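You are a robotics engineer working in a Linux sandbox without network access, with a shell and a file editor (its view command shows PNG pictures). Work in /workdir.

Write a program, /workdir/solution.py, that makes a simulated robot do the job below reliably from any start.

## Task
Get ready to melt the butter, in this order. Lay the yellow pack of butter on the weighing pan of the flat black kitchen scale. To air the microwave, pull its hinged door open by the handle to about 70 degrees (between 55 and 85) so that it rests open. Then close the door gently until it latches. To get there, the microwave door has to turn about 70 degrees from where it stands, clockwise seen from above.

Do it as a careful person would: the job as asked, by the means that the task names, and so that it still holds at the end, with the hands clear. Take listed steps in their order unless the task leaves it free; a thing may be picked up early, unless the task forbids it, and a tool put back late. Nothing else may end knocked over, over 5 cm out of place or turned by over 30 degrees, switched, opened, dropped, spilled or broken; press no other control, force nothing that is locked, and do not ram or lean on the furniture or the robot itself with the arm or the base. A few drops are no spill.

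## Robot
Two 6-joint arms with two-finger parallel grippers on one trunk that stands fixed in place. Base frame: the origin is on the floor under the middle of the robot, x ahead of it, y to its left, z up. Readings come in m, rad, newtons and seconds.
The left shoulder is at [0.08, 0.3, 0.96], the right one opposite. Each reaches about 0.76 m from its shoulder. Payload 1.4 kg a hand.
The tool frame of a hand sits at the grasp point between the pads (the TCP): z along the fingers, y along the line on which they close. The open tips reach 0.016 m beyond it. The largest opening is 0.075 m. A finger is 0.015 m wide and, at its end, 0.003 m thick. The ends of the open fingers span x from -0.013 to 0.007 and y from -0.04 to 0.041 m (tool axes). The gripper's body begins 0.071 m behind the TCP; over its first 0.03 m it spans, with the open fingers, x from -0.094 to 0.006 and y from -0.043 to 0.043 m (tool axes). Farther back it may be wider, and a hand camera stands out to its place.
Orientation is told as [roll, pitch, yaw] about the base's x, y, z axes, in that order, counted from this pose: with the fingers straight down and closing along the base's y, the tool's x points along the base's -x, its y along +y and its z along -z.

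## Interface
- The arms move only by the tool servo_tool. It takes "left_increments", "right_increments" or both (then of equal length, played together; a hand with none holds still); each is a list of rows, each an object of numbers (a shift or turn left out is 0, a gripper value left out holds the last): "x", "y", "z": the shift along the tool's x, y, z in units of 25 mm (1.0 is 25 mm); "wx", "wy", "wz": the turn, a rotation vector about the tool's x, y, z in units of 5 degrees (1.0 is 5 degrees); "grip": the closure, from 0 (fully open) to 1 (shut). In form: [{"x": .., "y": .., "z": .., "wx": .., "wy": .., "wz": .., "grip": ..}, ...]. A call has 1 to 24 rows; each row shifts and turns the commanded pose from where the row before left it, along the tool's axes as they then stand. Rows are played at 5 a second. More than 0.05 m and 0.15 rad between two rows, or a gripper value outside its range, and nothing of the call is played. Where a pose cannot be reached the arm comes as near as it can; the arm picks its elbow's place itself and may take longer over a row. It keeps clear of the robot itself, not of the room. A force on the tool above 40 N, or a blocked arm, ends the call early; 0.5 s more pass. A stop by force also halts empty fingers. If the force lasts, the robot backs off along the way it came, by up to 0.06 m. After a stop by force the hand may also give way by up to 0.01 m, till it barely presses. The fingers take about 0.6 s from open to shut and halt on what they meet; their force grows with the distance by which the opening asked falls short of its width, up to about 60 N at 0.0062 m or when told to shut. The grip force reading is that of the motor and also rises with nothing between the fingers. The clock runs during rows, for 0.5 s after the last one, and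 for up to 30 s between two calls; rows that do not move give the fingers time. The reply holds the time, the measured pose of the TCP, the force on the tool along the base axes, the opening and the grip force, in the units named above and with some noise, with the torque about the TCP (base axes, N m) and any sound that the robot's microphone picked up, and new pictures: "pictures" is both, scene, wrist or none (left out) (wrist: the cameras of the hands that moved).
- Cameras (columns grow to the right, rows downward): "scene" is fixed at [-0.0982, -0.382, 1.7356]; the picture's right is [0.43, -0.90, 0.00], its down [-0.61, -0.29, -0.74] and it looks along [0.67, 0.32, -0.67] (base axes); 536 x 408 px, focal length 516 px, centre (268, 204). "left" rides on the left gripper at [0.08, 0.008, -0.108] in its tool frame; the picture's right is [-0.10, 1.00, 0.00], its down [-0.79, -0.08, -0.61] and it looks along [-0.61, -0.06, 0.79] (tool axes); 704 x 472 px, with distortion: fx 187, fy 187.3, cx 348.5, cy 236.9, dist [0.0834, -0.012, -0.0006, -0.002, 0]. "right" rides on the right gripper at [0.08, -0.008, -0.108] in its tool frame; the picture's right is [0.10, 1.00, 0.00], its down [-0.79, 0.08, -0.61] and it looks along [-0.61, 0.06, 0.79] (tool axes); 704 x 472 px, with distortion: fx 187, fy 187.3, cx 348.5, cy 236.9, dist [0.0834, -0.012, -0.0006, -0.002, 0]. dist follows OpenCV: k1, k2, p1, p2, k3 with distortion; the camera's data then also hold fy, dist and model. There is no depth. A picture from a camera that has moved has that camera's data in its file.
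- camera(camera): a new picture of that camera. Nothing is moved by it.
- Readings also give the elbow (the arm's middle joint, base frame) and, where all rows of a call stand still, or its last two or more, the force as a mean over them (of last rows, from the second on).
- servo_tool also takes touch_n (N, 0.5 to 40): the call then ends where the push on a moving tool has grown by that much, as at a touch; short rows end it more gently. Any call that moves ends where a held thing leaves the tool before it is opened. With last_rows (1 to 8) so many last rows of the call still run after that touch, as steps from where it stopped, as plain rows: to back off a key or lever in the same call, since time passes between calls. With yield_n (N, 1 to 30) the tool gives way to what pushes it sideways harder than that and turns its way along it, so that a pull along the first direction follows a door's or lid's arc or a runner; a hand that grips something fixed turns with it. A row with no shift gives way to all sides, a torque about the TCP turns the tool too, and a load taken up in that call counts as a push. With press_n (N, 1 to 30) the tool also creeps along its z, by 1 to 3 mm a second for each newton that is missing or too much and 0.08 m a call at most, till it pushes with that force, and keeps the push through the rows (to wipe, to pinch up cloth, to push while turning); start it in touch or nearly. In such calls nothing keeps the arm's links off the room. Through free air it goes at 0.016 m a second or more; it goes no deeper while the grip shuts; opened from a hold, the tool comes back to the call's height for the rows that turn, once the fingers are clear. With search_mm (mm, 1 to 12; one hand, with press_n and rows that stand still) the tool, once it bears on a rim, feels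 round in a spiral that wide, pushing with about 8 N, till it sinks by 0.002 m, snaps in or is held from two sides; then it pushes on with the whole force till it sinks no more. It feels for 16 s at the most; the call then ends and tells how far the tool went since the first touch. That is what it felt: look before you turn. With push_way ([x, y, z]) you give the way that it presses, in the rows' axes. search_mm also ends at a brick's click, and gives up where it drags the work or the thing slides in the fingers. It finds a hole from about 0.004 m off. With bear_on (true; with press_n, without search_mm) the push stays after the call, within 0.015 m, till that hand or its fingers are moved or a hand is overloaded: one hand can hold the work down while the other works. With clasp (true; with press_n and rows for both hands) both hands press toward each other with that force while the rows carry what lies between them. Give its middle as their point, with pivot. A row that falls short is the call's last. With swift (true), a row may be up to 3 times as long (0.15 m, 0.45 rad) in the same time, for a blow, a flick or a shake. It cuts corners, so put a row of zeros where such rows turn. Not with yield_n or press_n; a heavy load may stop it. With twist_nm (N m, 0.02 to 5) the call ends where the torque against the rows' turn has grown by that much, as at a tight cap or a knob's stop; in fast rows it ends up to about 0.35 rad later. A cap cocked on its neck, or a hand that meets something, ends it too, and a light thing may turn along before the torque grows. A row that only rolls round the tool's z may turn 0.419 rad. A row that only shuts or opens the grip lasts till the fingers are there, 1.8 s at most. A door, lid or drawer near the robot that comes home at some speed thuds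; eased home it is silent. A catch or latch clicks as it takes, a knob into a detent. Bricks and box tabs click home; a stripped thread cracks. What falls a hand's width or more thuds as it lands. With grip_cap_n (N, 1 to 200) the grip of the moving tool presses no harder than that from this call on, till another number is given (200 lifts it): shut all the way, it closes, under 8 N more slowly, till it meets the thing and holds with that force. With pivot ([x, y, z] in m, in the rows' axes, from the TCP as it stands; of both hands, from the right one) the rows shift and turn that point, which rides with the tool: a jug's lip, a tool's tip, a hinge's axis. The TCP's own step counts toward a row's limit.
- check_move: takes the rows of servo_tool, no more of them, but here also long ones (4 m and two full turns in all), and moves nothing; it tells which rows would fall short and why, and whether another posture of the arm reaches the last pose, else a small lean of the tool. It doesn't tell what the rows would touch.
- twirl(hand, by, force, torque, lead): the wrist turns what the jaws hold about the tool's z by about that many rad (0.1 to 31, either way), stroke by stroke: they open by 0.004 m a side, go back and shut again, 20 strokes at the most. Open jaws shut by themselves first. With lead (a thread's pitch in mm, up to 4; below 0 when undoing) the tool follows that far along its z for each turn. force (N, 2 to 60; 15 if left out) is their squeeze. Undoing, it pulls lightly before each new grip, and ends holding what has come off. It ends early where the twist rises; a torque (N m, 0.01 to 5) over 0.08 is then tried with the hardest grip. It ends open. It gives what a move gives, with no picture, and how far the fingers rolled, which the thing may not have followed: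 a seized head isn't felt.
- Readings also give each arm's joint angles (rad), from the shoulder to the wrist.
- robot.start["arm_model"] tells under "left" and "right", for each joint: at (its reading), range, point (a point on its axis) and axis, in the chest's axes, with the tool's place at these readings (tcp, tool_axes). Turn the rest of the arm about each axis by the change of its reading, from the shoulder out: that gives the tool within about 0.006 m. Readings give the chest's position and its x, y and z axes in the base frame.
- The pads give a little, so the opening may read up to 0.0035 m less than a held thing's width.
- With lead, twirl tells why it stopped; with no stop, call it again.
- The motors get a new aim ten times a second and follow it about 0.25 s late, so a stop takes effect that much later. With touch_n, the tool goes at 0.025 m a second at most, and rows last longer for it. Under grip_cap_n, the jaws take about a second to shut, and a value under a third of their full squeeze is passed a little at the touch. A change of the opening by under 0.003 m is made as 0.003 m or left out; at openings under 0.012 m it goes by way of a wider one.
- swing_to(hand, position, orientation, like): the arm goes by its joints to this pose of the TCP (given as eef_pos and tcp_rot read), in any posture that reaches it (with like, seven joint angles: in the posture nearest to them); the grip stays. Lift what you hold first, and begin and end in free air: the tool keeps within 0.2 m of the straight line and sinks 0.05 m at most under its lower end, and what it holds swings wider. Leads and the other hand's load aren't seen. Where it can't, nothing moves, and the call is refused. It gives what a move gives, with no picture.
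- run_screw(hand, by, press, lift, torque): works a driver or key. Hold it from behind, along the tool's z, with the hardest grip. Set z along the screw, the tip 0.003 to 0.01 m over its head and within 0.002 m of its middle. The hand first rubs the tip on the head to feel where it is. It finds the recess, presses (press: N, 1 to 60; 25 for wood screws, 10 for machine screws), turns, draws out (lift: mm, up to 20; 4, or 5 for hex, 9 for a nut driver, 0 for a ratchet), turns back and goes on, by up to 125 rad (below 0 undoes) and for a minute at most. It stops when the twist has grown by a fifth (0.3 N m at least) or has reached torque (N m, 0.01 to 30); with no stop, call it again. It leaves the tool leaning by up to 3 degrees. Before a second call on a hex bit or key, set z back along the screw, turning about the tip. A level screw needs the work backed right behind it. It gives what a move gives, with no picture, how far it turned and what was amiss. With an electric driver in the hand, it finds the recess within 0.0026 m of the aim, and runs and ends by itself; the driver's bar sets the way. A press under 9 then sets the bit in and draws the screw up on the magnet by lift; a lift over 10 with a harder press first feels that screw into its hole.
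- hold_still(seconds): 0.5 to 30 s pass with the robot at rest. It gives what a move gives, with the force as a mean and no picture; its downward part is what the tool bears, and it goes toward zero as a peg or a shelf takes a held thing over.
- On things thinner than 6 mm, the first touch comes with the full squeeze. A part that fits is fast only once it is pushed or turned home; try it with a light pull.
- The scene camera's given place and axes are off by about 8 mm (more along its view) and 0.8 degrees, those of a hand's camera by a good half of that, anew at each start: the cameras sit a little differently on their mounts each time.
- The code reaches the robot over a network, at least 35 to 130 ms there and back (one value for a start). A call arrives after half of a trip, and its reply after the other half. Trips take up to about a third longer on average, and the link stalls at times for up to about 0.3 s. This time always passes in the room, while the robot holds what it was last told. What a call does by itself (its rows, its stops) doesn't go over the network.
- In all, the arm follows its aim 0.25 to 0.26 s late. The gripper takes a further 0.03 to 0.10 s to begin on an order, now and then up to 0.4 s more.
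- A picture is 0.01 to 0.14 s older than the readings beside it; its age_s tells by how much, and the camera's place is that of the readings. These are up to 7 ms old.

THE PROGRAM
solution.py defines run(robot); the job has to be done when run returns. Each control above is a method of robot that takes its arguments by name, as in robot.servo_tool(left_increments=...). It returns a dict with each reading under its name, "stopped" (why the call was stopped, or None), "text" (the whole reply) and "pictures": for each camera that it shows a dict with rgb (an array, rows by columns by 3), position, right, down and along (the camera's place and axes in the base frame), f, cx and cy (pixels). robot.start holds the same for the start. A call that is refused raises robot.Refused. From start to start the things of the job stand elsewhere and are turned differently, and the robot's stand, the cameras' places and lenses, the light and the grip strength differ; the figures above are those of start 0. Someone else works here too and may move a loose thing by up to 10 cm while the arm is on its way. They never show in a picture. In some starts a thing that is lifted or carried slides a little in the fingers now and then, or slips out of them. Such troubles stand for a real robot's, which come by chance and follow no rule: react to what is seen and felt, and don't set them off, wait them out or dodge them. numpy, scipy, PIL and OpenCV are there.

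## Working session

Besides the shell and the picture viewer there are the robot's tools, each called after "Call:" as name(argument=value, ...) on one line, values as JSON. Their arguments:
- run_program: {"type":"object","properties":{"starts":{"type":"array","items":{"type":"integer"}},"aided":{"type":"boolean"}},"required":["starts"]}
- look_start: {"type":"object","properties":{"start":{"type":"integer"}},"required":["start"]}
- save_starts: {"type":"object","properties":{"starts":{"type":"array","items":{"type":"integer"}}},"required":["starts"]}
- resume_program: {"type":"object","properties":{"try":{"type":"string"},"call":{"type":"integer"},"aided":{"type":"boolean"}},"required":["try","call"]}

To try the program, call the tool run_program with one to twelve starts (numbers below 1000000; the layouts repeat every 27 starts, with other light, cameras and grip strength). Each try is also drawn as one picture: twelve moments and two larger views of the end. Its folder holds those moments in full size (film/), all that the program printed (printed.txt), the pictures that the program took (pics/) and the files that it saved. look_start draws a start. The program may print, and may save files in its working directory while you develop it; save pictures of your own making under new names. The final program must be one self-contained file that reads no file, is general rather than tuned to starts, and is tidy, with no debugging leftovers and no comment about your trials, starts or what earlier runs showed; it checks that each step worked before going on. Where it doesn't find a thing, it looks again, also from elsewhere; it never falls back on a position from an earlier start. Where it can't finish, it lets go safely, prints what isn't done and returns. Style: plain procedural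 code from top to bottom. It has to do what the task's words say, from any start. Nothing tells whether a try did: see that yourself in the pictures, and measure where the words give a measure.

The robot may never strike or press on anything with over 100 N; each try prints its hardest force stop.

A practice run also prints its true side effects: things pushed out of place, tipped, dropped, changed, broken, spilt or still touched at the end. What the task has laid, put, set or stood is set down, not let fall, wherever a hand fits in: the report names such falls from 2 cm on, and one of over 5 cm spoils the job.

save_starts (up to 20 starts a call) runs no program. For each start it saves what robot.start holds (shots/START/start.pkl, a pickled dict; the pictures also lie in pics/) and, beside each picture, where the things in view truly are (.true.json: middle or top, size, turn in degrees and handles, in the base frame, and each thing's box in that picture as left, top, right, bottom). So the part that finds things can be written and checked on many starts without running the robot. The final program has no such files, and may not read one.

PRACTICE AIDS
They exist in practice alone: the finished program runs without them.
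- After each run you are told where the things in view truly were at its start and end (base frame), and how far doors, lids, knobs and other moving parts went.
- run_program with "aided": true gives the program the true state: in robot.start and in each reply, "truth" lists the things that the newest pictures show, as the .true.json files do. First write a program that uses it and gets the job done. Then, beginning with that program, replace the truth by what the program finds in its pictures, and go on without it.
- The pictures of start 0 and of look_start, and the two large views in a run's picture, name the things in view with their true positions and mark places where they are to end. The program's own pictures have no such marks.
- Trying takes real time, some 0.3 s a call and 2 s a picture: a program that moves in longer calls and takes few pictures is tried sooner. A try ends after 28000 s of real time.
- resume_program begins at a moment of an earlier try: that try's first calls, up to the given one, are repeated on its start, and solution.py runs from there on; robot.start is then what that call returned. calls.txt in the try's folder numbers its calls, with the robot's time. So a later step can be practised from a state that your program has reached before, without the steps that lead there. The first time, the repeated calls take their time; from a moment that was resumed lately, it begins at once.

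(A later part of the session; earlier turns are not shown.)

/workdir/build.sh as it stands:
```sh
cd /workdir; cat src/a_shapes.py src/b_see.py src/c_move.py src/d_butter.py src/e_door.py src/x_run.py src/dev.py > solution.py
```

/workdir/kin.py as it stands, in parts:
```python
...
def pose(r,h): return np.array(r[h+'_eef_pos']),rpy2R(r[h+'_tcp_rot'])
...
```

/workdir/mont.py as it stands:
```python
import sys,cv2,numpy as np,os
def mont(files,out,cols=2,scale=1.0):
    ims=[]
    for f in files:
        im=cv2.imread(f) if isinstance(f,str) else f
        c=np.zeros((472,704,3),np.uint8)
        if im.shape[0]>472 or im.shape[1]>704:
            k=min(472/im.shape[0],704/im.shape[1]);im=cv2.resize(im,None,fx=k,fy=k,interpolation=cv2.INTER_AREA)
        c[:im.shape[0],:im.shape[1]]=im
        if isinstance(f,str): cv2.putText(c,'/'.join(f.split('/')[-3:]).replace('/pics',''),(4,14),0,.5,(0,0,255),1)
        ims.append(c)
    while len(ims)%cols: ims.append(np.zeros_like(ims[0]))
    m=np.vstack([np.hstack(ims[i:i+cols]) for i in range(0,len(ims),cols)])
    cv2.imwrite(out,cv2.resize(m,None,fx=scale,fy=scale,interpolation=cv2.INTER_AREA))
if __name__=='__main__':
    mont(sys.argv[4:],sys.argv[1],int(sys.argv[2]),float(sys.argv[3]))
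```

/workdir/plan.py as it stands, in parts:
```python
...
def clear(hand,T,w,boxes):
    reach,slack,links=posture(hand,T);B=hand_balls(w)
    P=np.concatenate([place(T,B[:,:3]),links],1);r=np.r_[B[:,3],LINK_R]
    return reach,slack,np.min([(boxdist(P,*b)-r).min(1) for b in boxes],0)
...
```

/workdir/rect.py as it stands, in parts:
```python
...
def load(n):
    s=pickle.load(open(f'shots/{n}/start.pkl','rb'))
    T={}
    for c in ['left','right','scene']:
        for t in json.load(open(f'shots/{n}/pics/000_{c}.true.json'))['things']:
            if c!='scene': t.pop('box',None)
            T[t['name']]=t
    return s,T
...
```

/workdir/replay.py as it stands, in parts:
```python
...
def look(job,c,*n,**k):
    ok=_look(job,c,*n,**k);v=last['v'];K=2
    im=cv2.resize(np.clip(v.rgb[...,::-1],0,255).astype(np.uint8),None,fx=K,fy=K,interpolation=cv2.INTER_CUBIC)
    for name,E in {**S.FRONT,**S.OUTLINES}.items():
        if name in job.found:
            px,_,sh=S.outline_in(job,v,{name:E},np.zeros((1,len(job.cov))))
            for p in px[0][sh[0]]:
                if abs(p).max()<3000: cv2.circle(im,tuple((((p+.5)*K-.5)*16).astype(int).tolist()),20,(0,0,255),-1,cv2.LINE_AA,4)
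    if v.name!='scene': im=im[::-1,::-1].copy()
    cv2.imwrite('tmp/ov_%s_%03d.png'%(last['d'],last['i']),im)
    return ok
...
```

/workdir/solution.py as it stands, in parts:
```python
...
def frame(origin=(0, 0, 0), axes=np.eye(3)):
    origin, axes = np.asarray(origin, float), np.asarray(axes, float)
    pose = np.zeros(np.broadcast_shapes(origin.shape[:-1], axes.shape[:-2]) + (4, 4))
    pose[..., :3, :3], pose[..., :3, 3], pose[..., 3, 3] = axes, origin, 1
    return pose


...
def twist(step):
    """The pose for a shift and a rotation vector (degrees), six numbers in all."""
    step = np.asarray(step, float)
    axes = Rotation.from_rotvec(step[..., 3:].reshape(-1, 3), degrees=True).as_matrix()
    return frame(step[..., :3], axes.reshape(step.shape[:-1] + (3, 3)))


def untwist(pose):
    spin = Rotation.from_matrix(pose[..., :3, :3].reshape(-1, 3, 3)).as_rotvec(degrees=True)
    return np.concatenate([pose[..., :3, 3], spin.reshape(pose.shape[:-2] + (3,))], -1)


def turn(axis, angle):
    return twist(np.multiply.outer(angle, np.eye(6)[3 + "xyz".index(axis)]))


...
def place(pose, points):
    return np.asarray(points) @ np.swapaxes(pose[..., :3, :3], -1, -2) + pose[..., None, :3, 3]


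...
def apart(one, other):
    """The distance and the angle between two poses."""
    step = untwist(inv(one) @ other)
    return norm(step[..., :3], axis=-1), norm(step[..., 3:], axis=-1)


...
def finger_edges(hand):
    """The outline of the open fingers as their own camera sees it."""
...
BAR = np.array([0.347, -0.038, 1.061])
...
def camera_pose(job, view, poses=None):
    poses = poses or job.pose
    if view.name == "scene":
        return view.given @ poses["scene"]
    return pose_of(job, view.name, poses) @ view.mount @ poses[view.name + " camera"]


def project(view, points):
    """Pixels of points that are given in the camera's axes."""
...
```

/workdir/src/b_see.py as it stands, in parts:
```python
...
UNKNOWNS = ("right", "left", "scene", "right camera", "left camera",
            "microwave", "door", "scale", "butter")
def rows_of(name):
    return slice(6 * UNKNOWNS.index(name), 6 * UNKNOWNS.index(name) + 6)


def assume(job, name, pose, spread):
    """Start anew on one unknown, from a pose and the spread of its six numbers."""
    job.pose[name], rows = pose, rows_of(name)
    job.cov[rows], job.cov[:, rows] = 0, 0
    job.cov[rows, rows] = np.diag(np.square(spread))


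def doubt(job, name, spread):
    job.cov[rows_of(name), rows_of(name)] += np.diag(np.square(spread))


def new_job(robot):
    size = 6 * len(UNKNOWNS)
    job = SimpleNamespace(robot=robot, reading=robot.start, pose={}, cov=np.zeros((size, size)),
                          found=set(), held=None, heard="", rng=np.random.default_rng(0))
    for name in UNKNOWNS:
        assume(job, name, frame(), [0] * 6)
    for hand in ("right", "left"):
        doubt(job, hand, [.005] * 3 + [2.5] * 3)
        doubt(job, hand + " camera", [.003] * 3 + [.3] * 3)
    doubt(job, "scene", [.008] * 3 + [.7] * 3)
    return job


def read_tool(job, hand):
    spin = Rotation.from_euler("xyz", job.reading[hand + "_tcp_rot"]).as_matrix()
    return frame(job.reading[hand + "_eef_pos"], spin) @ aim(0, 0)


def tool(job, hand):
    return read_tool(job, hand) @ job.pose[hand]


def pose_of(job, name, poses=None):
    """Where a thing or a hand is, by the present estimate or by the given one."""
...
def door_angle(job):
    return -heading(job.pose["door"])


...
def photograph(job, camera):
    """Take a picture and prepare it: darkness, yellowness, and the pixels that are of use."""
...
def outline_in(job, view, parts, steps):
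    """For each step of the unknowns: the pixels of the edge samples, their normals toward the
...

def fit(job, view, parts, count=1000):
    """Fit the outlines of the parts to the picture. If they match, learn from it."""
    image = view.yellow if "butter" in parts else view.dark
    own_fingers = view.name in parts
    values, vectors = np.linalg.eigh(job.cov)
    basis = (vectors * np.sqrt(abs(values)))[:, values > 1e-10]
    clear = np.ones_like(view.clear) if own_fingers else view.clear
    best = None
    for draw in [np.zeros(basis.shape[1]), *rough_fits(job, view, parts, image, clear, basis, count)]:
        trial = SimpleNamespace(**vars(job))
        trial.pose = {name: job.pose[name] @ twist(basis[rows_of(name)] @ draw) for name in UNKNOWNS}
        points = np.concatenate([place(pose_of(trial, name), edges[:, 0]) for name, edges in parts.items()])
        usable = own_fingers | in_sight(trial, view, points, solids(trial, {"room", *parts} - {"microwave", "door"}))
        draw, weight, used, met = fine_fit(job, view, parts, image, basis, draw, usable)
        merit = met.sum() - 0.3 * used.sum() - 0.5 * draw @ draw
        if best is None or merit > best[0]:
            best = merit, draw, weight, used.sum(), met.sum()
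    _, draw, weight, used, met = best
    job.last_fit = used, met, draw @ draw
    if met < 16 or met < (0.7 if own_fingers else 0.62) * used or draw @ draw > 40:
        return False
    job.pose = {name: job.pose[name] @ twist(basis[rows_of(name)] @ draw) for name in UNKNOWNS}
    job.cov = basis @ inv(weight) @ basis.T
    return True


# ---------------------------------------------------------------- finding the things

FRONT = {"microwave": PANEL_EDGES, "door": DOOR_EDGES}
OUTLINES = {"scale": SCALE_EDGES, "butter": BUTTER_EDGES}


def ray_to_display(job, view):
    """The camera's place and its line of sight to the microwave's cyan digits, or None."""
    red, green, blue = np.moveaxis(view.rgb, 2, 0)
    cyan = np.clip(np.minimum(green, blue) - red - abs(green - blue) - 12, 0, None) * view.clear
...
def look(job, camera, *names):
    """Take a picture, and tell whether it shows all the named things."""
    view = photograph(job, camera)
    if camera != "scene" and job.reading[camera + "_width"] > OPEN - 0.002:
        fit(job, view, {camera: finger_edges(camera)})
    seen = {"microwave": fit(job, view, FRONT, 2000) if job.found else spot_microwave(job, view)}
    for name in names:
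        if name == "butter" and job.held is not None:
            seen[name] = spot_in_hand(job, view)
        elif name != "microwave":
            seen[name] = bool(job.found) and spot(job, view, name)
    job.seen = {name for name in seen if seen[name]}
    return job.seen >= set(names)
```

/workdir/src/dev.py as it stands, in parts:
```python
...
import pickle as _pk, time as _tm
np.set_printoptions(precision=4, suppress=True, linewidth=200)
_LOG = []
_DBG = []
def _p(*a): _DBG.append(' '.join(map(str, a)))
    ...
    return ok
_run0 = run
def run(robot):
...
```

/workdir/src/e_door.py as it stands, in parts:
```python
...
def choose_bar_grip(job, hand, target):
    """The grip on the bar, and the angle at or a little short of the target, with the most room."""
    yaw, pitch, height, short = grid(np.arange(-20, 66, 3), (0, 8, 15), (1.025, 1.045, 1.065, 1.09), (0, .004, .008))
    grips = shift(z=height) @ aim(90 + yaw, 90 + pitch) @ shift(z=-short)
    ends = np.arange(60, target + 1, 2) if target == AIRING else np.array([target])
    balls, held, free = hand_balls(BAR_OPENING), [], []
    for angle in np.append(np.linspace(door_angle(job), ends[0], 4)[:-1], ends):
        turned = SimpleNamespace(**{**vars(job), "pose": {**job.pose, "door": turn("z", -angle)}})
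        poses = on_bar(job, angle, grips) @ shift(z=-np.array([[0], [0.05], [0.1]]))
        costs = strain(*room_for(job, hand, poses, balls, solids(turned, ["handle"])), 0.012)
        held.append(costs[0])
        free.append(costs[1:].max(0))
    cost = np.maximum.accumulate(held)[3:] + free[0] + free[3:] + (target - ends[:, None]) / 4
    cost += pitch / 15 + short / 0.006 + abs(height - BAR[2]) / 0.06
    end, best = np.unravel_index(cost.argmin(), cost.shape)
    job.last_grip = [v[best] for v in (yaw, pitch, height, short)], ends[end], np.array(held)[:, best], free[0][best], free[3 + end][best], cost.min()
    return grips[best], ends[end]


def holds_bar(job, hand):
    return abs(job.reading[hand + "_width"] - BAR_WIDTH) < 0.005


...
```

View /workdir/tmp/m.png

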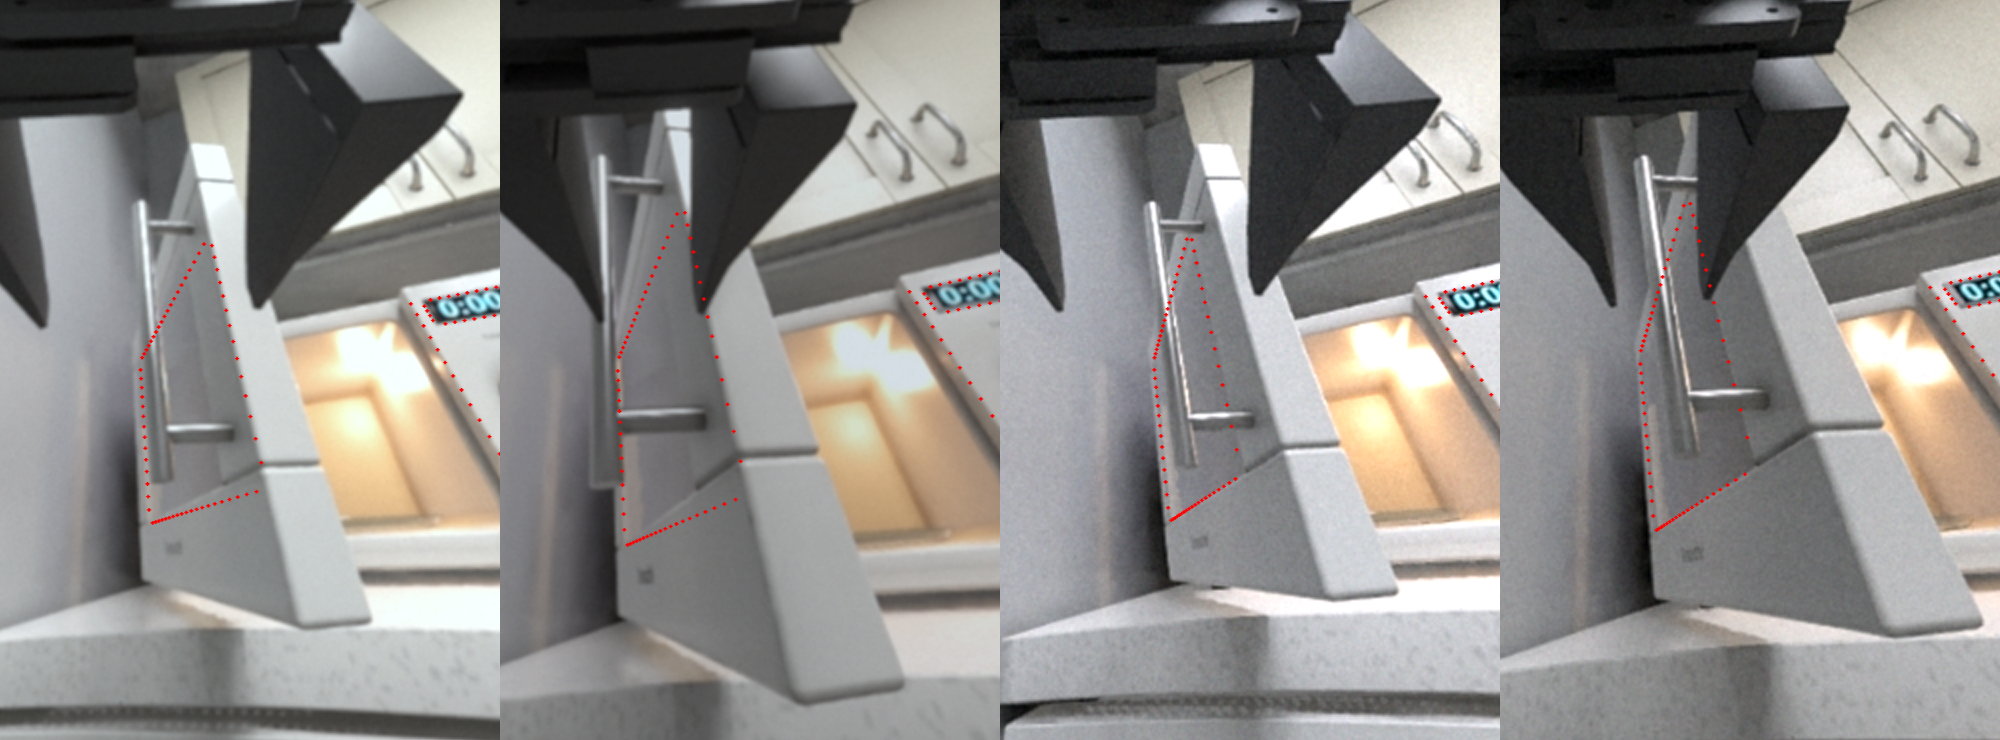

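```bash
cd /workdir; sed -i 's/for name,E in {\*\*S.FRONT,\*\*S.OUTLINES}.items():/for name,E in {**S.FRONT,**S.OUTLINES,**({v.name:S.finger_edges(v.name)} if v.name!="scene" and job.reading[v.name+"_width"]>.07 else {})}.items():/; s/if name in job.found:/if name in job.found or name==v.name:/' replay.py; python replay.py runs/009_start11 > tmp/rep11.txt; python mont.py tmp/m.png 2 0.65 tmp/ov_009_start11_031.png tmp/ov_009_start11_052.png tmp/ov_009_start11_101.png tmp/ov_009_start11_077.png
```

```text
(no output)
```

View /workdir/tmp/m.png

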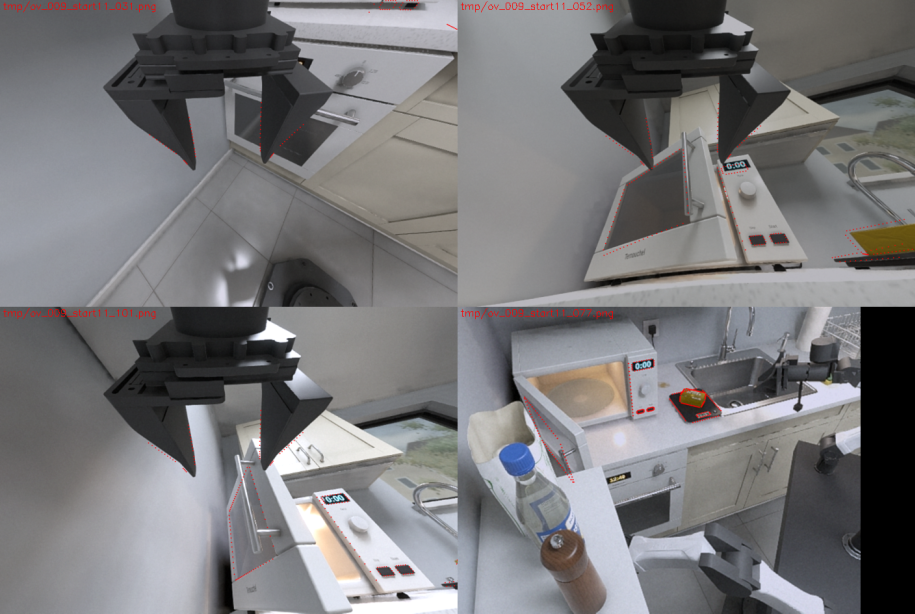

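```bash
cd /workdir; python - <<'E'
import re
s=open('src/b_see.py').read()
s=s.replace('''def fit(job, view, parts, count=1000):
    """Fit the outlines of the parts to the picture. If they match, learn from it."""''','''def fit(job, view, parts, count=1000):
    """Fit the outlines of the parts to the picture. If they match, learn from it and tell how well."""''')
s=s.replace('''    if met < 16 or met < (0.7 if own_fingers else 0.62) * used or draw @ draw > 40:
        return False
''','''    if met < 0.55 * used + 7 or draw @ draw > 40:
        return 0
''')
s=s.replace('''    job.cov = basis @ inv(weight) @ basis.T
    return True
''','''    job.cov = basis @ inv(weight) @ basis.T
    return met / used


def fit_mount(job, view):
    """The open fingers show how a hand's camera sits on its mount. The best fit so far is kept."""
    name, trial = view.name + " camera", copy_of(job)
    trial.cov = np.zeros_like(job.cov)
    assume(trial, name, frame(), [.004] * 3 + [.3] * 3)
    match = fit(trial, view, {view.name: finger_edges(view.name)}, 2000)
    if match > job.mount_match[view.name]:
        job.pose[name], job.mount_match[view.name] = trial.pose[name], match
''')
s=s.replace('''        trial = SimpleNamespace(**vars(job))
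        trial.pose = {name: job.pose[name] @ twist(basis[rows_of(name)] @ draw) for name in UNKNOWNS}
''','''        trial = copy_of(job, **{name: job.pose[name] @ twist(basis[rows_of(name)] @ draw) for name in UNKNOWNS})
''')
s=s.replace('''        fit(job, view, {camera: finger_edges(camera)})
''','''        fit_mount(job, view)
''')
s=s.replace('''found=set(), held=None, heard="", rng=np.random.default_rng(0))''','''found=set(), seen=set(), held=None, heard="", mount_match={"right": 0, "left": 0},
                          rng=np.random.default_rng(0))''')
s=s.replace('''        doubt(job, hand + " camera", [.003] * 3 + [.3] * 3)
''','')
s=s.replace('''def read_tool(job, hand):''','''def copy_of(job, **poses):
    """A copy to try things on, with some of the poses changed."""
    return SimpleNamespace(**{**vars(job), "pose": {**job.pose, **poses}})


def read_tool(job, hand):''')
open('src/b_see.py','w').write(s)
s=open('src/e_door.py').read()
s=s.replace('''turned = SimpleNamespace(**{**vars(job), "pose": {**job.pose, "door": turn("z", -angle)}})''','''turned = copy_of(job, door=turn("z", -angle))''')
open('src/e_door.py','w').write(s)
s=open('src/dev.py').read()
s=s.replace('_run0 = run','''_settle0 = settle
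def settle(job, hand, goal, within=0.002):
    global follow
    f0 = follow
    def f(*a, **k):
        _p('     settle off', (untwist(inv(goal) @ tool(job, hand)) * ([1000] * 3 + [1] * 3)).round(1)); return f0(*a, **k)
    follow = f
    try: ok = _settle0(job, hand, goal, within)
    finally: follow = f0
    _p('     settled', ok, within, (untwist(inv(goal) @ tool(job, hand)) * ([1000] * 3 + [1] * 3)).round(1)); return ok
_cbg = choose_bar_grip
def choose_bar_grip(job, hand, target):
    r = _cbg(job, hand, target); _p('   bar grip', hand, job.last_grip); return r
_cg = choose_grip
def choose_grip(job):
    try: return _cg(job)
    finally: _p('   butter grip', job.last_grip)
_run0 = run''')
s=s.replace("*snd)","*[l for l in snd if not l.startswith('stops so far')])")
s=s.replace("np.set_printoptions(","np.set_printoptions(legacy='1.25', ")
open('src/dev.py','w').write(s)
E
cat > relook.py <<'E'
"""re-run only the looks of a logged run (independent of control flow) with the present perception.
usage: relook.py run [from_call]; uses the door angle from the hand when the bar is held"""
import pickle,sys,os
import numpy as np,cv2
import solution as S
def overlay(job,v,path,extra={},K=2):
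    im=cv2.resize(np.clip(v.rgb[...,::-1],0,255).astype(np.uint8),None,fx=K,fy=K,interpolation=cv2.INTER_CUBIC)
    for name,E in {**S.FRONT,**({v.name:S.finger_edges(v.name)} if v.name!="scene" and job.reading[v.name+"_width"]>.07 else {}),**extra}.items():
        px,_,sh=S.outline_in(job,v,{name:E},np.zeros((1,len(job.cov))))
        for p in px[0][sh[0]]:
            if abs(p).max()<3000: cv2.circle(im,tuple((((p+.5)*K-.5)*16).astype(int).tolist()),20,(0,0,255),-1,cv2.LINE_AA,4)
    if v.name!='scene': im=im[::-1,::-1].copy()
    cv2.imwrite(path,im)
class R:
    def __init__(s,log): s.log=log;s.i=0;s.start=log[0][2]
    def __getattr__(s,k): return lambda **kw: s.log[s.i][2]
def go(d,cb=None,quiet=False):
    log=pickle.load(open(d+'/log.pkl','rb'));r=R(log);job=S.new_job(r);S._DBG.clear();S._LOG.clear();S._LOG.append(0)
    views=[];_ph=S.photograph
    def ph(job,c): v=_ph(job,c);views.append(v);return v
    S.photograph=ph
    grip=None
    for i in range(1,len(log)):
        k,kw,rep=log[i];r.i=i;S._LOG.append(0)
        hand='left' if 'left_increments' in kw else 'right'
        if k=='camera' or 'pictures' in kw:
            cam=kw.get('camera',hand)
            if cam=='left' and job.reading['left_eef_pos'][0]<0.35 and job.reading['left_eef_pos'][2]<1:
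                S.fit_mount(job,S.photograph(job,cam));continue
            if job.found and (cam=='left' or job.reading['right_eef_pos'][0]>0.45 and job.reading['right_eef_pos'][2]>1.03) and hasattr(job,'door_phase'):
                S.assume(job,'door',job.pose['door'],[0]*5+[1.5])
            ok=S.look(job,cam,'microwave')
            overlay(job,views[-1],'tmp/ov_%s_%03d.png'%(os.path.basename(d),i))
            if cb: cb(job,views[-1],i,ok)
        elif k=='servo_tool':
            before=S.tool(job,hand);job.reading=rep
            di,an=S.apart(before,S.tool(job,hand))
            S.doubt(job,hand,np.sqrt(min(1,di/0.15+an/40))*np.array([.0025]*3+[.35]*3))
            if S.holds_bar(job,hand):
                job.door_phase=1
                p=S.place(np.linalg.inv(S.pose_of(job,'microwave'))@S.tool(job,hand),[(0,0,0)])[0]
                a=np.degrees(np.arctan2(p[1],p[0])-np.arctan2(S.BAR[1],S.BAR[0]))
                S.assume(job,'door',S.turn('z',a),[0]*5+[1]);S._p('  #%d held: door %.1f radius err %.1f'%(i,-a,1000*(np.hypot(*p[:2])-np.hypot(*S.BAR[:2]))))
    S.photograph=_ph
    if not quiet: print('\n'.join(S._DBG))
if __name__=='__main__':
    for d in sys.argv[1:]: print(d);go(d.rstrip('/'))
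E
sh build.sh; python relook.py runs/009_start11 | cut -c1-170
```

```text
runs/009_start11
  #3 fit right ok 54/54 chi 1 0.2s right err [0. 0. 0.] [0. 0. 0.] mount [-0.3  3.2  1.9] 
  #3 fit right ok 129/129 chi 6 0.7s microwave [ 1.0926  0.0501 -0.0002] -136.0 door -0.0 right err [-1.7 -0.7 -1.8] [0.3 0.2 0.6] mount [-0.3  3.2  1.9]
  #5 fit right ok 54/54 chi 1 0.2s right err [-1.7 -0.7 -1.8] [0.3 0.2 0.6] mount [-0.6  3.4  1.8] 
  #5 fit right ok 50/52 chi 0 0.3s microwave [ 1.0903  0.0547 -0.0002] -135.6 door -0.0 right err [-1.9 -1.2 -1.7] [-0.1  0.2  0.5] mount [-0.3  3.2  1.9]
  #8 fit right ok 54/54 chi 1 0.2s right err [-1.9 -1.2 -1.7] [-0.1  0.2  0.5] mount [-0.4  3.1  1.8] 
  #8 fit right ok 51/51 chi 2 0.3s microwave [ 1.0859  0.0595 -0.0004] -135.1 door -0.0 right err [ 0.5 -3.5 -2.8] [-0.3  0.4  0.5] mount [-0.3  3.2  1.9]
  #11 fit right ok 54/54 chi 1 0.2s right err [ 0.5 -3.5 -2.8] [-0.3  0.4  0.5] mount [-0.4  3.2  1.9] 
  #11 fit right ok 28/28 chi 0 0.3s microwave [ 1.0862  0.0585 -0.0003] -135.2 door -0.0 right err [ 0.6 -3.3 -2.5] [-0.2  0.4  0.5] mount [-0.3  3.2  1.9]
  #18 fit right ok 24/24 chi 1 0.3s microwave [ 1.0862  0.0579 -0.0003] -135.2 door -0.0 right err [ 1.8 -3.6 -1.1] [-0.2  0.5  0.6] mount [-0.3  3.2  1.9]
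  #21 fit right NO 0/0 chi 0 0.3s microwave [ 1.0862  0.0579 -0.0003] -135.2 door -0.0 right err [ 1.8 -3.6 -1.1] [-0.2  0.5  0.6] mount [-0.3  3.2  1.9]
  #25 fit right ok 41/42 chi 0 0.3s microwave [ 1.0864  0.0568 -0.0003] -135.3 door -0.0 right err [ 2.7 -2.7 -1. ] [-0.1  0.7  0.6] mount [-0.3  3.2  1.9]
  #30 fit right ok 53/54 chi 1 0.2s right err [ 2.7 -2.7 -1. ] [-0.1  0.7  0.6] mount [-0.6  3.1  1.8] 
  #30 fit right ok 28/31 chi 0 0.3s microwave [ 1.0863  0.0569 -0.0003] -135.3 door -0.0 right err [ 2.9 -1.6 -1.3] [-0.1  0.6  0.7] mount [-0.3  3.2  1.9]
  #31 fit left ok 43/54 chi 4 0.2s left err [ 0. -0.  0.] [ 0. -0. -0.] mount [-1.9  0.5  8. ] 
  #31 fit left NO 17/29 chi 4 0.3s microwave [ 1.0863  0.0569 -0.0003] -135.3 door -0.0 left err [ 0. -0.  0.] [ 0. -0. -0.] mount [-1.9  0.5  8. ]
  #34 fit right ok 52/54 chi 1 0.2s right err [ 2.9 -1.6 -1.3] [-0.1  0.6  0.7] mount [-0.4  3.   1.5] 
  #34 fit right ok 89/89 chi 1 0.3s microwave [ 1.0849  0.0637 -0.0003] -134.6 door -0.0 right err [ 0.3 -3.2 -1.3] [-0.6  0.7  0.1] mount [-0.3  3.2  1.9]
  #38 fit right ok 75/75 chi 4 0.4s microwave [ 1.0858  0.0618 -0.0004] -134.8 door -0.0 right err [ 0.9 -0.8 -1.4] [-0.7  0.7  0.1] mount [-0.3  3.2  1.9]
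  #41 held: door 0.8 radius err 6.3
  #42 held: door 21.6 radius err 8.5
  #43 held: door 27.0 radius err 9.2
  #47 fit right ok 54/54 chi 1 0.2s right err [ 0.9 -0.8 -1.4] [-0.7  0.7  0.1] mount [-0.4  3.3  2. ] 
  #47 fit right ok 100/105 chi 1 0.3s microwave [ 1.086   0.0613 -0.0005] -134.8 door 26.1 right err [ 1.5 -3.2 -1.9] [-0.5  0.5  0. ] mount [-0.3  3.2  1.9]
  #52 fit left ok 54/54 chi 4 0.2s left err [0. 0. 0.] [-0. -0. -0.] mount [-1.4 -0.9  7.6] 
  #52 fit left ok 109/109 chi 6 0.3s microwave [1.0843 0.0642 0.0005] -134.7 door 26.4 left err [8.5 1.3 4. ] [-0.8  2.1  3. ] mount [-1.4 -0.9  7.6]
  #55 fit left ok 120/120 chi 0 0.4s microwave [1.0842 0.0641 0.0005] -134.7 door 26.4 left err [9.9 1.  4.3] [-0.8  2.   3.1] mount [-1.4 -0.9  7.6]
  #56 fit left ok 120/120 chi 0 0.4s microwave [1.0842 0.0641 0.0005] -134.7 door 26.3 left err [9.9 0.9 4.3] [-0.8  2.   3.1] mount [-1.4 -0.9  7.6]
  #57 fit scene ok 128/128 chi 5 0.3s microwave [1.0852 0.0615 0.0003] -134.8 door 26.2 
  #60 held: door 24.6 radius err -0.9
  #61 held: door 49.6 radius err -3.7
  #62 held: door 61.4 radius err -5.1
  #63 held: door 68.6 radius err -7.0
  #67 fit left ok 54/54 chi 4 0.2s left err [10.5 -0.1  6.2] [-0.7  2.   3. ] mount [-1.2 -1.3  8.1] 
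  #67 fit left ok 91/128 chi 11 0.3s microwave [1.0853 0.061  0.0003] -134.9 door 64.9 left err [4.2 1.8 3.9] [-0.4  1.7  2.1] mount [-1.4 -0.9  7.6]
  #69 fit left ok 54/54 chi 5 0.2s left err [4.2 1.8 3.9] [-0.4  1.7  2.1] mount [-1.3 -1.3  8.2] 
  #69 fit left ok 93/130 chi 0 0.3s microwave [1.0854 0.0607 0.0003] -134.9 door 64.6 left err [4.  0.8 3.3] [-0.5  1.7  2.1] mount [-1.4 -0.9  7.6]
  #71 fit left ok 54/54 chi 4 0.2s left err [4.  0.8 3.3] [-0.5  1.7  2.1] mount [-1.3 -1.1  8. ] 
  #71 fit left ok 96/133 chi 4 0.3s microwave [1.0856 0.061  0.0003] -134.9 door 62.6 left err [2.8 0.6 3.9] [-0.4  1.6  1.9] mount [-1.4 -0.9  7.6]
  #75 fit left NO 67/113 chi 2 0.4s microwave [1.0856 0.061  0.0003] -134.9 door 62.6 left err [2.8 0.6 3.9] [-0.4  1.6  1.9] mount [-1.4 -0.9  7.6]
  #76 fit left NO 68/113 chi 2 0.4s microwave [1.0856 0.061  0.0003] -134.9 door 62.6 left err [2.8 0.6 3.9] [-0.4  1.6  1.9] mount [-1.4 -0.9  7.6]
  #77 fit scene ok 95/134 chi 2 0.3s microwave [1.0858 0.0607 0.0003] -134.9 door 64.9 
  #84 fit left ok 54/54 chi 4 0.2s left err [2.8 0.8 4.2] [-0.4  1.6  1.9] mount [-1.4 -1.3  7.9] 
  #84 fit left ok 119/128 chi 8 0.3s microwave [1.0858 0.0608 0.0003] -134.9 door 67.9 left err [ 7.2 -3.8  8.3] [-0.4  1.3  1.7] mount [-1.4 -0.9  7.6]
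  #88 fit left ok 54/54 chi 4 0.2s left err [ 7.2 -3.8  8.3] [-0.4  1.3  1.7] mount [-1.7 -1.2  7.9] 
  #88 fit left ok 128/133 chi 1 0.3s microwave [1.0858 0.0608 0.0003] -134.9 door 68.0 left err [ 7.1 -3.9  9.8] [-0.3  1.1  1.6] mount [-1.4 -0.9  7.6]
  #92 fit left ok 122/127 chi 2 0.3s microwave [1.0859 0.0605 0.0003] -134.9 door 67.9 left err [ 7.7 -1.7  9.4] [-0.4  1.1  1.8] mount [-1.4 -0.9  7.6]
  #99 fit left ok 54/54 chi 4 0.2s left err [ 7.7 -1.7  9.4] [-0.4  1.1  1.8] mount [-1.2 -1.1  7.2] 
  #99 fit left ok 127/134 chi 1 0.3s microwave [1.0859 0.0605 0.0003] -134.9 door 67.3 left err [ 7.1 -2.1 10.5] [-0.2  1.2  1.7] mount [-1.4 -0.9  7.6]
  #101 fit left ok 54/54 chi 4 0.2s left err [ 7.1 -2.1 10.5] [-0.2  1.2  1.7] mount [-1.5 -1.   7.3] 
  #101 fit left ok 129/134 chi 1 0.3s microwave [1.0858 0.0606 0.0003] -134.9 door 67.3 left err [ 8.3 -2.6 10.5] [-0.1  1.1  1.6] mount [-1.4 -0.9  7.6]
  #105 fit left ok 121/123 chi 2 0.4s microwave [1.0859 0.0604 0.0003] -135.0 door 67.3 left err [ 8.3 -0.  10.1] [-0.2  1.2  1.9] mount [-1.4 -0.9  7.6]
  #108 held: door 67.1 radius err 1.4
  #109 held: door 40.2 radius err 0.8
  #110 held: door 32.1 radius err 0.1
  #111 held: door 27.7 radius err 1.0
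  #112 held: door 27.4 radius err 1.4
  #116 fit left ok 46/54 chi 5 0.2s left err [ 8.3 -0.  10.1] [-0.2  1.2  1.9] mount [-1.3 -1.   8.1] 
  #116 fit left ok 113/114 chi 6 0.3s microwave [1.0858 0.0606 0.0003] -134.9 door 29.2 left err [11.1 -3.2  8.3] [-0.3  1.9  2.8] mount [-1.4 -0.9  7.6]
  #120 fit right ok 54/54 chi 1 0.2s right err [ 0.7 -3.3 -2.1] [-0.4  0.5  0. ] mount [-0.4  3.1  1.9] 
  #120 fit right ok 84/84 chi 0 0.3s microwave [1.0858 0.0606 0.0003] -134.9 door 29.1 right err [ 0.6 -4.  -0.9] [-0.2  0.4 -0.1] mount [-0.3  3.2  1.9]
  #125 fit right ok 72/74 chi 1 0.4s microwave [1.0859 0.0604 0.0003] -134.9 door 28.8 right err [ 1.7 -3.4 -0.6] [-0.3  0.4 -0.4] mount [-0.3  3.2  1.9]
  #129 held: door 29.0 radius err 6.4
  #130 held: door 5.1 radius err 5.6
  #131 held: door 0.2 radius err 5.5
  #135 fit right ok 51/54 chi 1 0.2s right err [ 1.7 -3.4 -0.6] [-0.3  0.4 -0.4] mount [-0.3  3.3  1.5] 
  #135 fit right ok 119/119 chi 1 0.3s microwave [1.0858 0.0606 0.0003] -134.9 door 0.0 right err [ 0.5 -3.1 -1.8] [-0.4  0.6  0. ] mount [-0.3  3.2  1.9]
  #139 fit right ok 54/54 chi 1 0.2s right err [ 0.5 -3.1 -1.8] [-0.4  0.6  0. ] mount [-0.6  3.5  1.5] 
  #139 fit right ok 49/51 chi 1 0.3s microwave [1.0848 0.0606 0.0003] -134.9 door 0.0 right err [-0.6 -2.9 -3.8] [-0.4  0.4  0.1] mount [-0.3  3.2  1.9]
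```

```bash
cd /workdir; cat > t22.py <<'E'
import relook,solution as S,numpy as np,cv2,pickle,copy,sys
keep=[]
def cb(job,v,i,ok):
    if S.door_angle(job)>20 or job.reading['right_eef_pos'][2]>1.03 and job.reading['right_eef_pos'][0]>.5:
        j=S.copy_of(job);j.cov=job.cov.copy();j.robot=None
        keep.append((run,i,j,v,job.last_fit))
for run in ('runs/009_start1','runs/009_start8','runs/009_start11','runs/008_start8'):
    relook.go(run,cb,quiet=True)
pickle.dump(keep,open('tmp/doorviews.pkl','wb'))
for r,i,j,v,f in keep: print(r,i,v.name,'%.1f'%S.door_angle(j),f[1],f[0])
E
python t22.py
```

```text
runs/009_start1 30 right -0.0 116 116
runs/009_start1 34 right -0.0 111 112
runs/009_start1 43 right 27.0 120 124
runs/009_start1 47 left 26.8 109 114
runs/009_start1 51 left 27.1 119 119
runs/009_start1 61 left 62.5 92 129
runs/009_start1 63 left 62.5 91 128
runs/009_start1 65 left 62.5 95 129
runs/009_start1 69 left 62.2 96 119
runs/009_start1 79 left 26.8 105 106
runs/009_start1 83 right 27.5 132 135
runs/009_start1 87 right 27.5 126 127
runs/009_start1 96 right -0.2 113 117
runs/009_start8 48 right -0.0 122 124
runs/009_start8 53 right -0.0 98 106
runs/009_start8 63 right 27.7 126 126
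runs/009_start8 66 left 27.6 89 95
runs/009_start8 69 left 28.3 126 129
runs/009_start8 79 left 56.5 92 134
runs/009_start8 81 left 56.4 89 135
runs/009_start8 84 left 57.6 92 129
runs/009_start8 88 left 56.7 78 123
runs/009_start8 94 left 57.3 91 131
runs/009_start8 96 left 57.4 90 131
runs/009_start8 98 left 57.7 92 118
runs/009_start8 102 left 57.2 80 113
runs/009_start8 108 left 57.9 93 120
runs/009_start8 111 left 56.4 90 134
runs/009_start8 114 left 56.0 85 129
runs/009_start8 123 left 53.3 134 135
runs/009_start8 125 left 53.1 104 123
runs/009_start8 129 left 53.0 96 110
runs/009_start8 138 left 26.5 130 134
runs/009_start8 142 right 27.0 121 124
runs/009_start8 146 right 26.9 118 120
runs/009_start8 155 right -0.4 117 122
runs/009_start11 30 right -0.0 28 31
runs/009_start11 31 left -0.0 17 29
runs/009_start11 34 right -0.0 89 89
runs/009_start11 38 right -0.0 75 75
runs/009_start11 47 right 26.1 100 105
runs/009_start11 52 left 26.4 109 109
runs/009_start11 55 left 26.4 120 120
runs/009_start11 56 left 26.3 120 120
runs/009_start11 57 scene 26.2 128 128
runs/009_start11 67 left 64.9 91 128
runs/009_start11 69 left 64.6 93 130
runs/009_start11 71 left 62.6 96 133
runs/009_start11 75 left 62.6 67 113
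runs/009_start11 76 left 62.6 68 113
runs/009_start11 77 scene 64.9 95 134
runs/009_start11 84 left 67.9 119 128
runs/009_start11 88 left 68.0 128 133
runs/009_start11 92 left 67.9 122 127
runs/009_start11 99 left 67.3 127 134
runs/009_start11 101 left 67.3 129 134
runs/009_start11 105 left 67.3 121 123
runs/009_start11 116 left 29.2 113 114
runs/009_start11 120 right 29.1 84 84
runs/009_start11 125 right 28.8 72 74
runs/009_start11 135 right 0.0 119 119
runs/008_start8 8 right -0.0 120 126
runs/008_start8 12 right -0.0 104 112
runs/008_start8 20 right 26.9 123 125
runs/008_start8 23 right 26.9 68 72
runs/008_start8 25 left 26.7 117 119
runs/008_start8 30 left 26.8 111 121
runs/008_start8 43 left 60.7 95 114
runs/008_start8 45 scene 60.7 36 47
runs/008_start8 48 left 60.7 125 135
runs/008_start8 52 left 60.6 116 126
runs/008_start8 62 left 27.5 101 104
runs/008_start8 66 right 27.4 122 124
runs/008_start8 69 right 27.1 120 120
runs/008_start8 77 right -0.1 120 120
```

```bash
cd /workdir; cat > t23.py <<'E'
import solution as S,numpy as np,cv2,pickle,sys
keep=pickle.load(open('tmp/doorviews.pkl','rb'))
def lines(xe=.372,yb=.03,zb=.92,zt=1.2,x0=-.005):
    L=[((xe,0,zb),(xe,0,zt)),((xe,yb,zb),(xe,yb,zt)),((x0,0,zb),(xe,0,zb)),((x0,0,zt),(xe,0,zt)),((xe,0,zb),(xe,yb,zb)),((xe,0,zt),(xe,yb,zt)),((xe,0,.971),(xe,yb,.971)),((xe,0,1.155),(xe,yb,1.155)),((x0,0,zb),(x0,0,zt)),
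       ((.347,-.038,.97),(.347,-.038,1.153)),((.347,-.038,.991),(.347,0,.991)),((.347,-.038,1.131),(.347,0,1.131))]
    return np.concatenate([np.linspace(a,b,max(5,int(np.linalg.norm(np.subtract(a,b))/.012))) for a,b in L])
def draw(r,i,K=4,**k):
    _,_,j,v,f=[x for x in keep if x[0].endswith(r) and x[1]==i][0]
    P=np.linalg.inv(S.camera_pose(j,v))@S.pose_of(j,'door')
    px=S.project(v,S.place(P,lines(**k)))
    im=cv2.resize(np.clip(v.rgb[...,::-1]*1.0,0,255).astype(np.uint8),None,fx=K,fy=K,interpolation=cv2.INTER_CUBIC)
    for p in px: cv2.circle(im,tuple((((p+.5)*K-.5)*16).astype(int).tolist()),24,(0,0,255),-1,cv2.LINE_AA,4)
    c=S.project(v,S.place(P,[(.36,-.01,1.02)]))[0]*K
    im=np.pad(im,((600,600),(600,600),(0,0)));x,y=(c+600).astype(int)
    return im[y-540:y+520,x-260:x+240][::-1,::-1]
if __name__=='__main__':
    cv2.imwrite('tmp/m.png',np.hstack([draw('9_start11',101),draw('9_start8',123),draw('9_start1',51),draw('9_start1',87)]))
E
python t23.py
```

```text
(no output)
```

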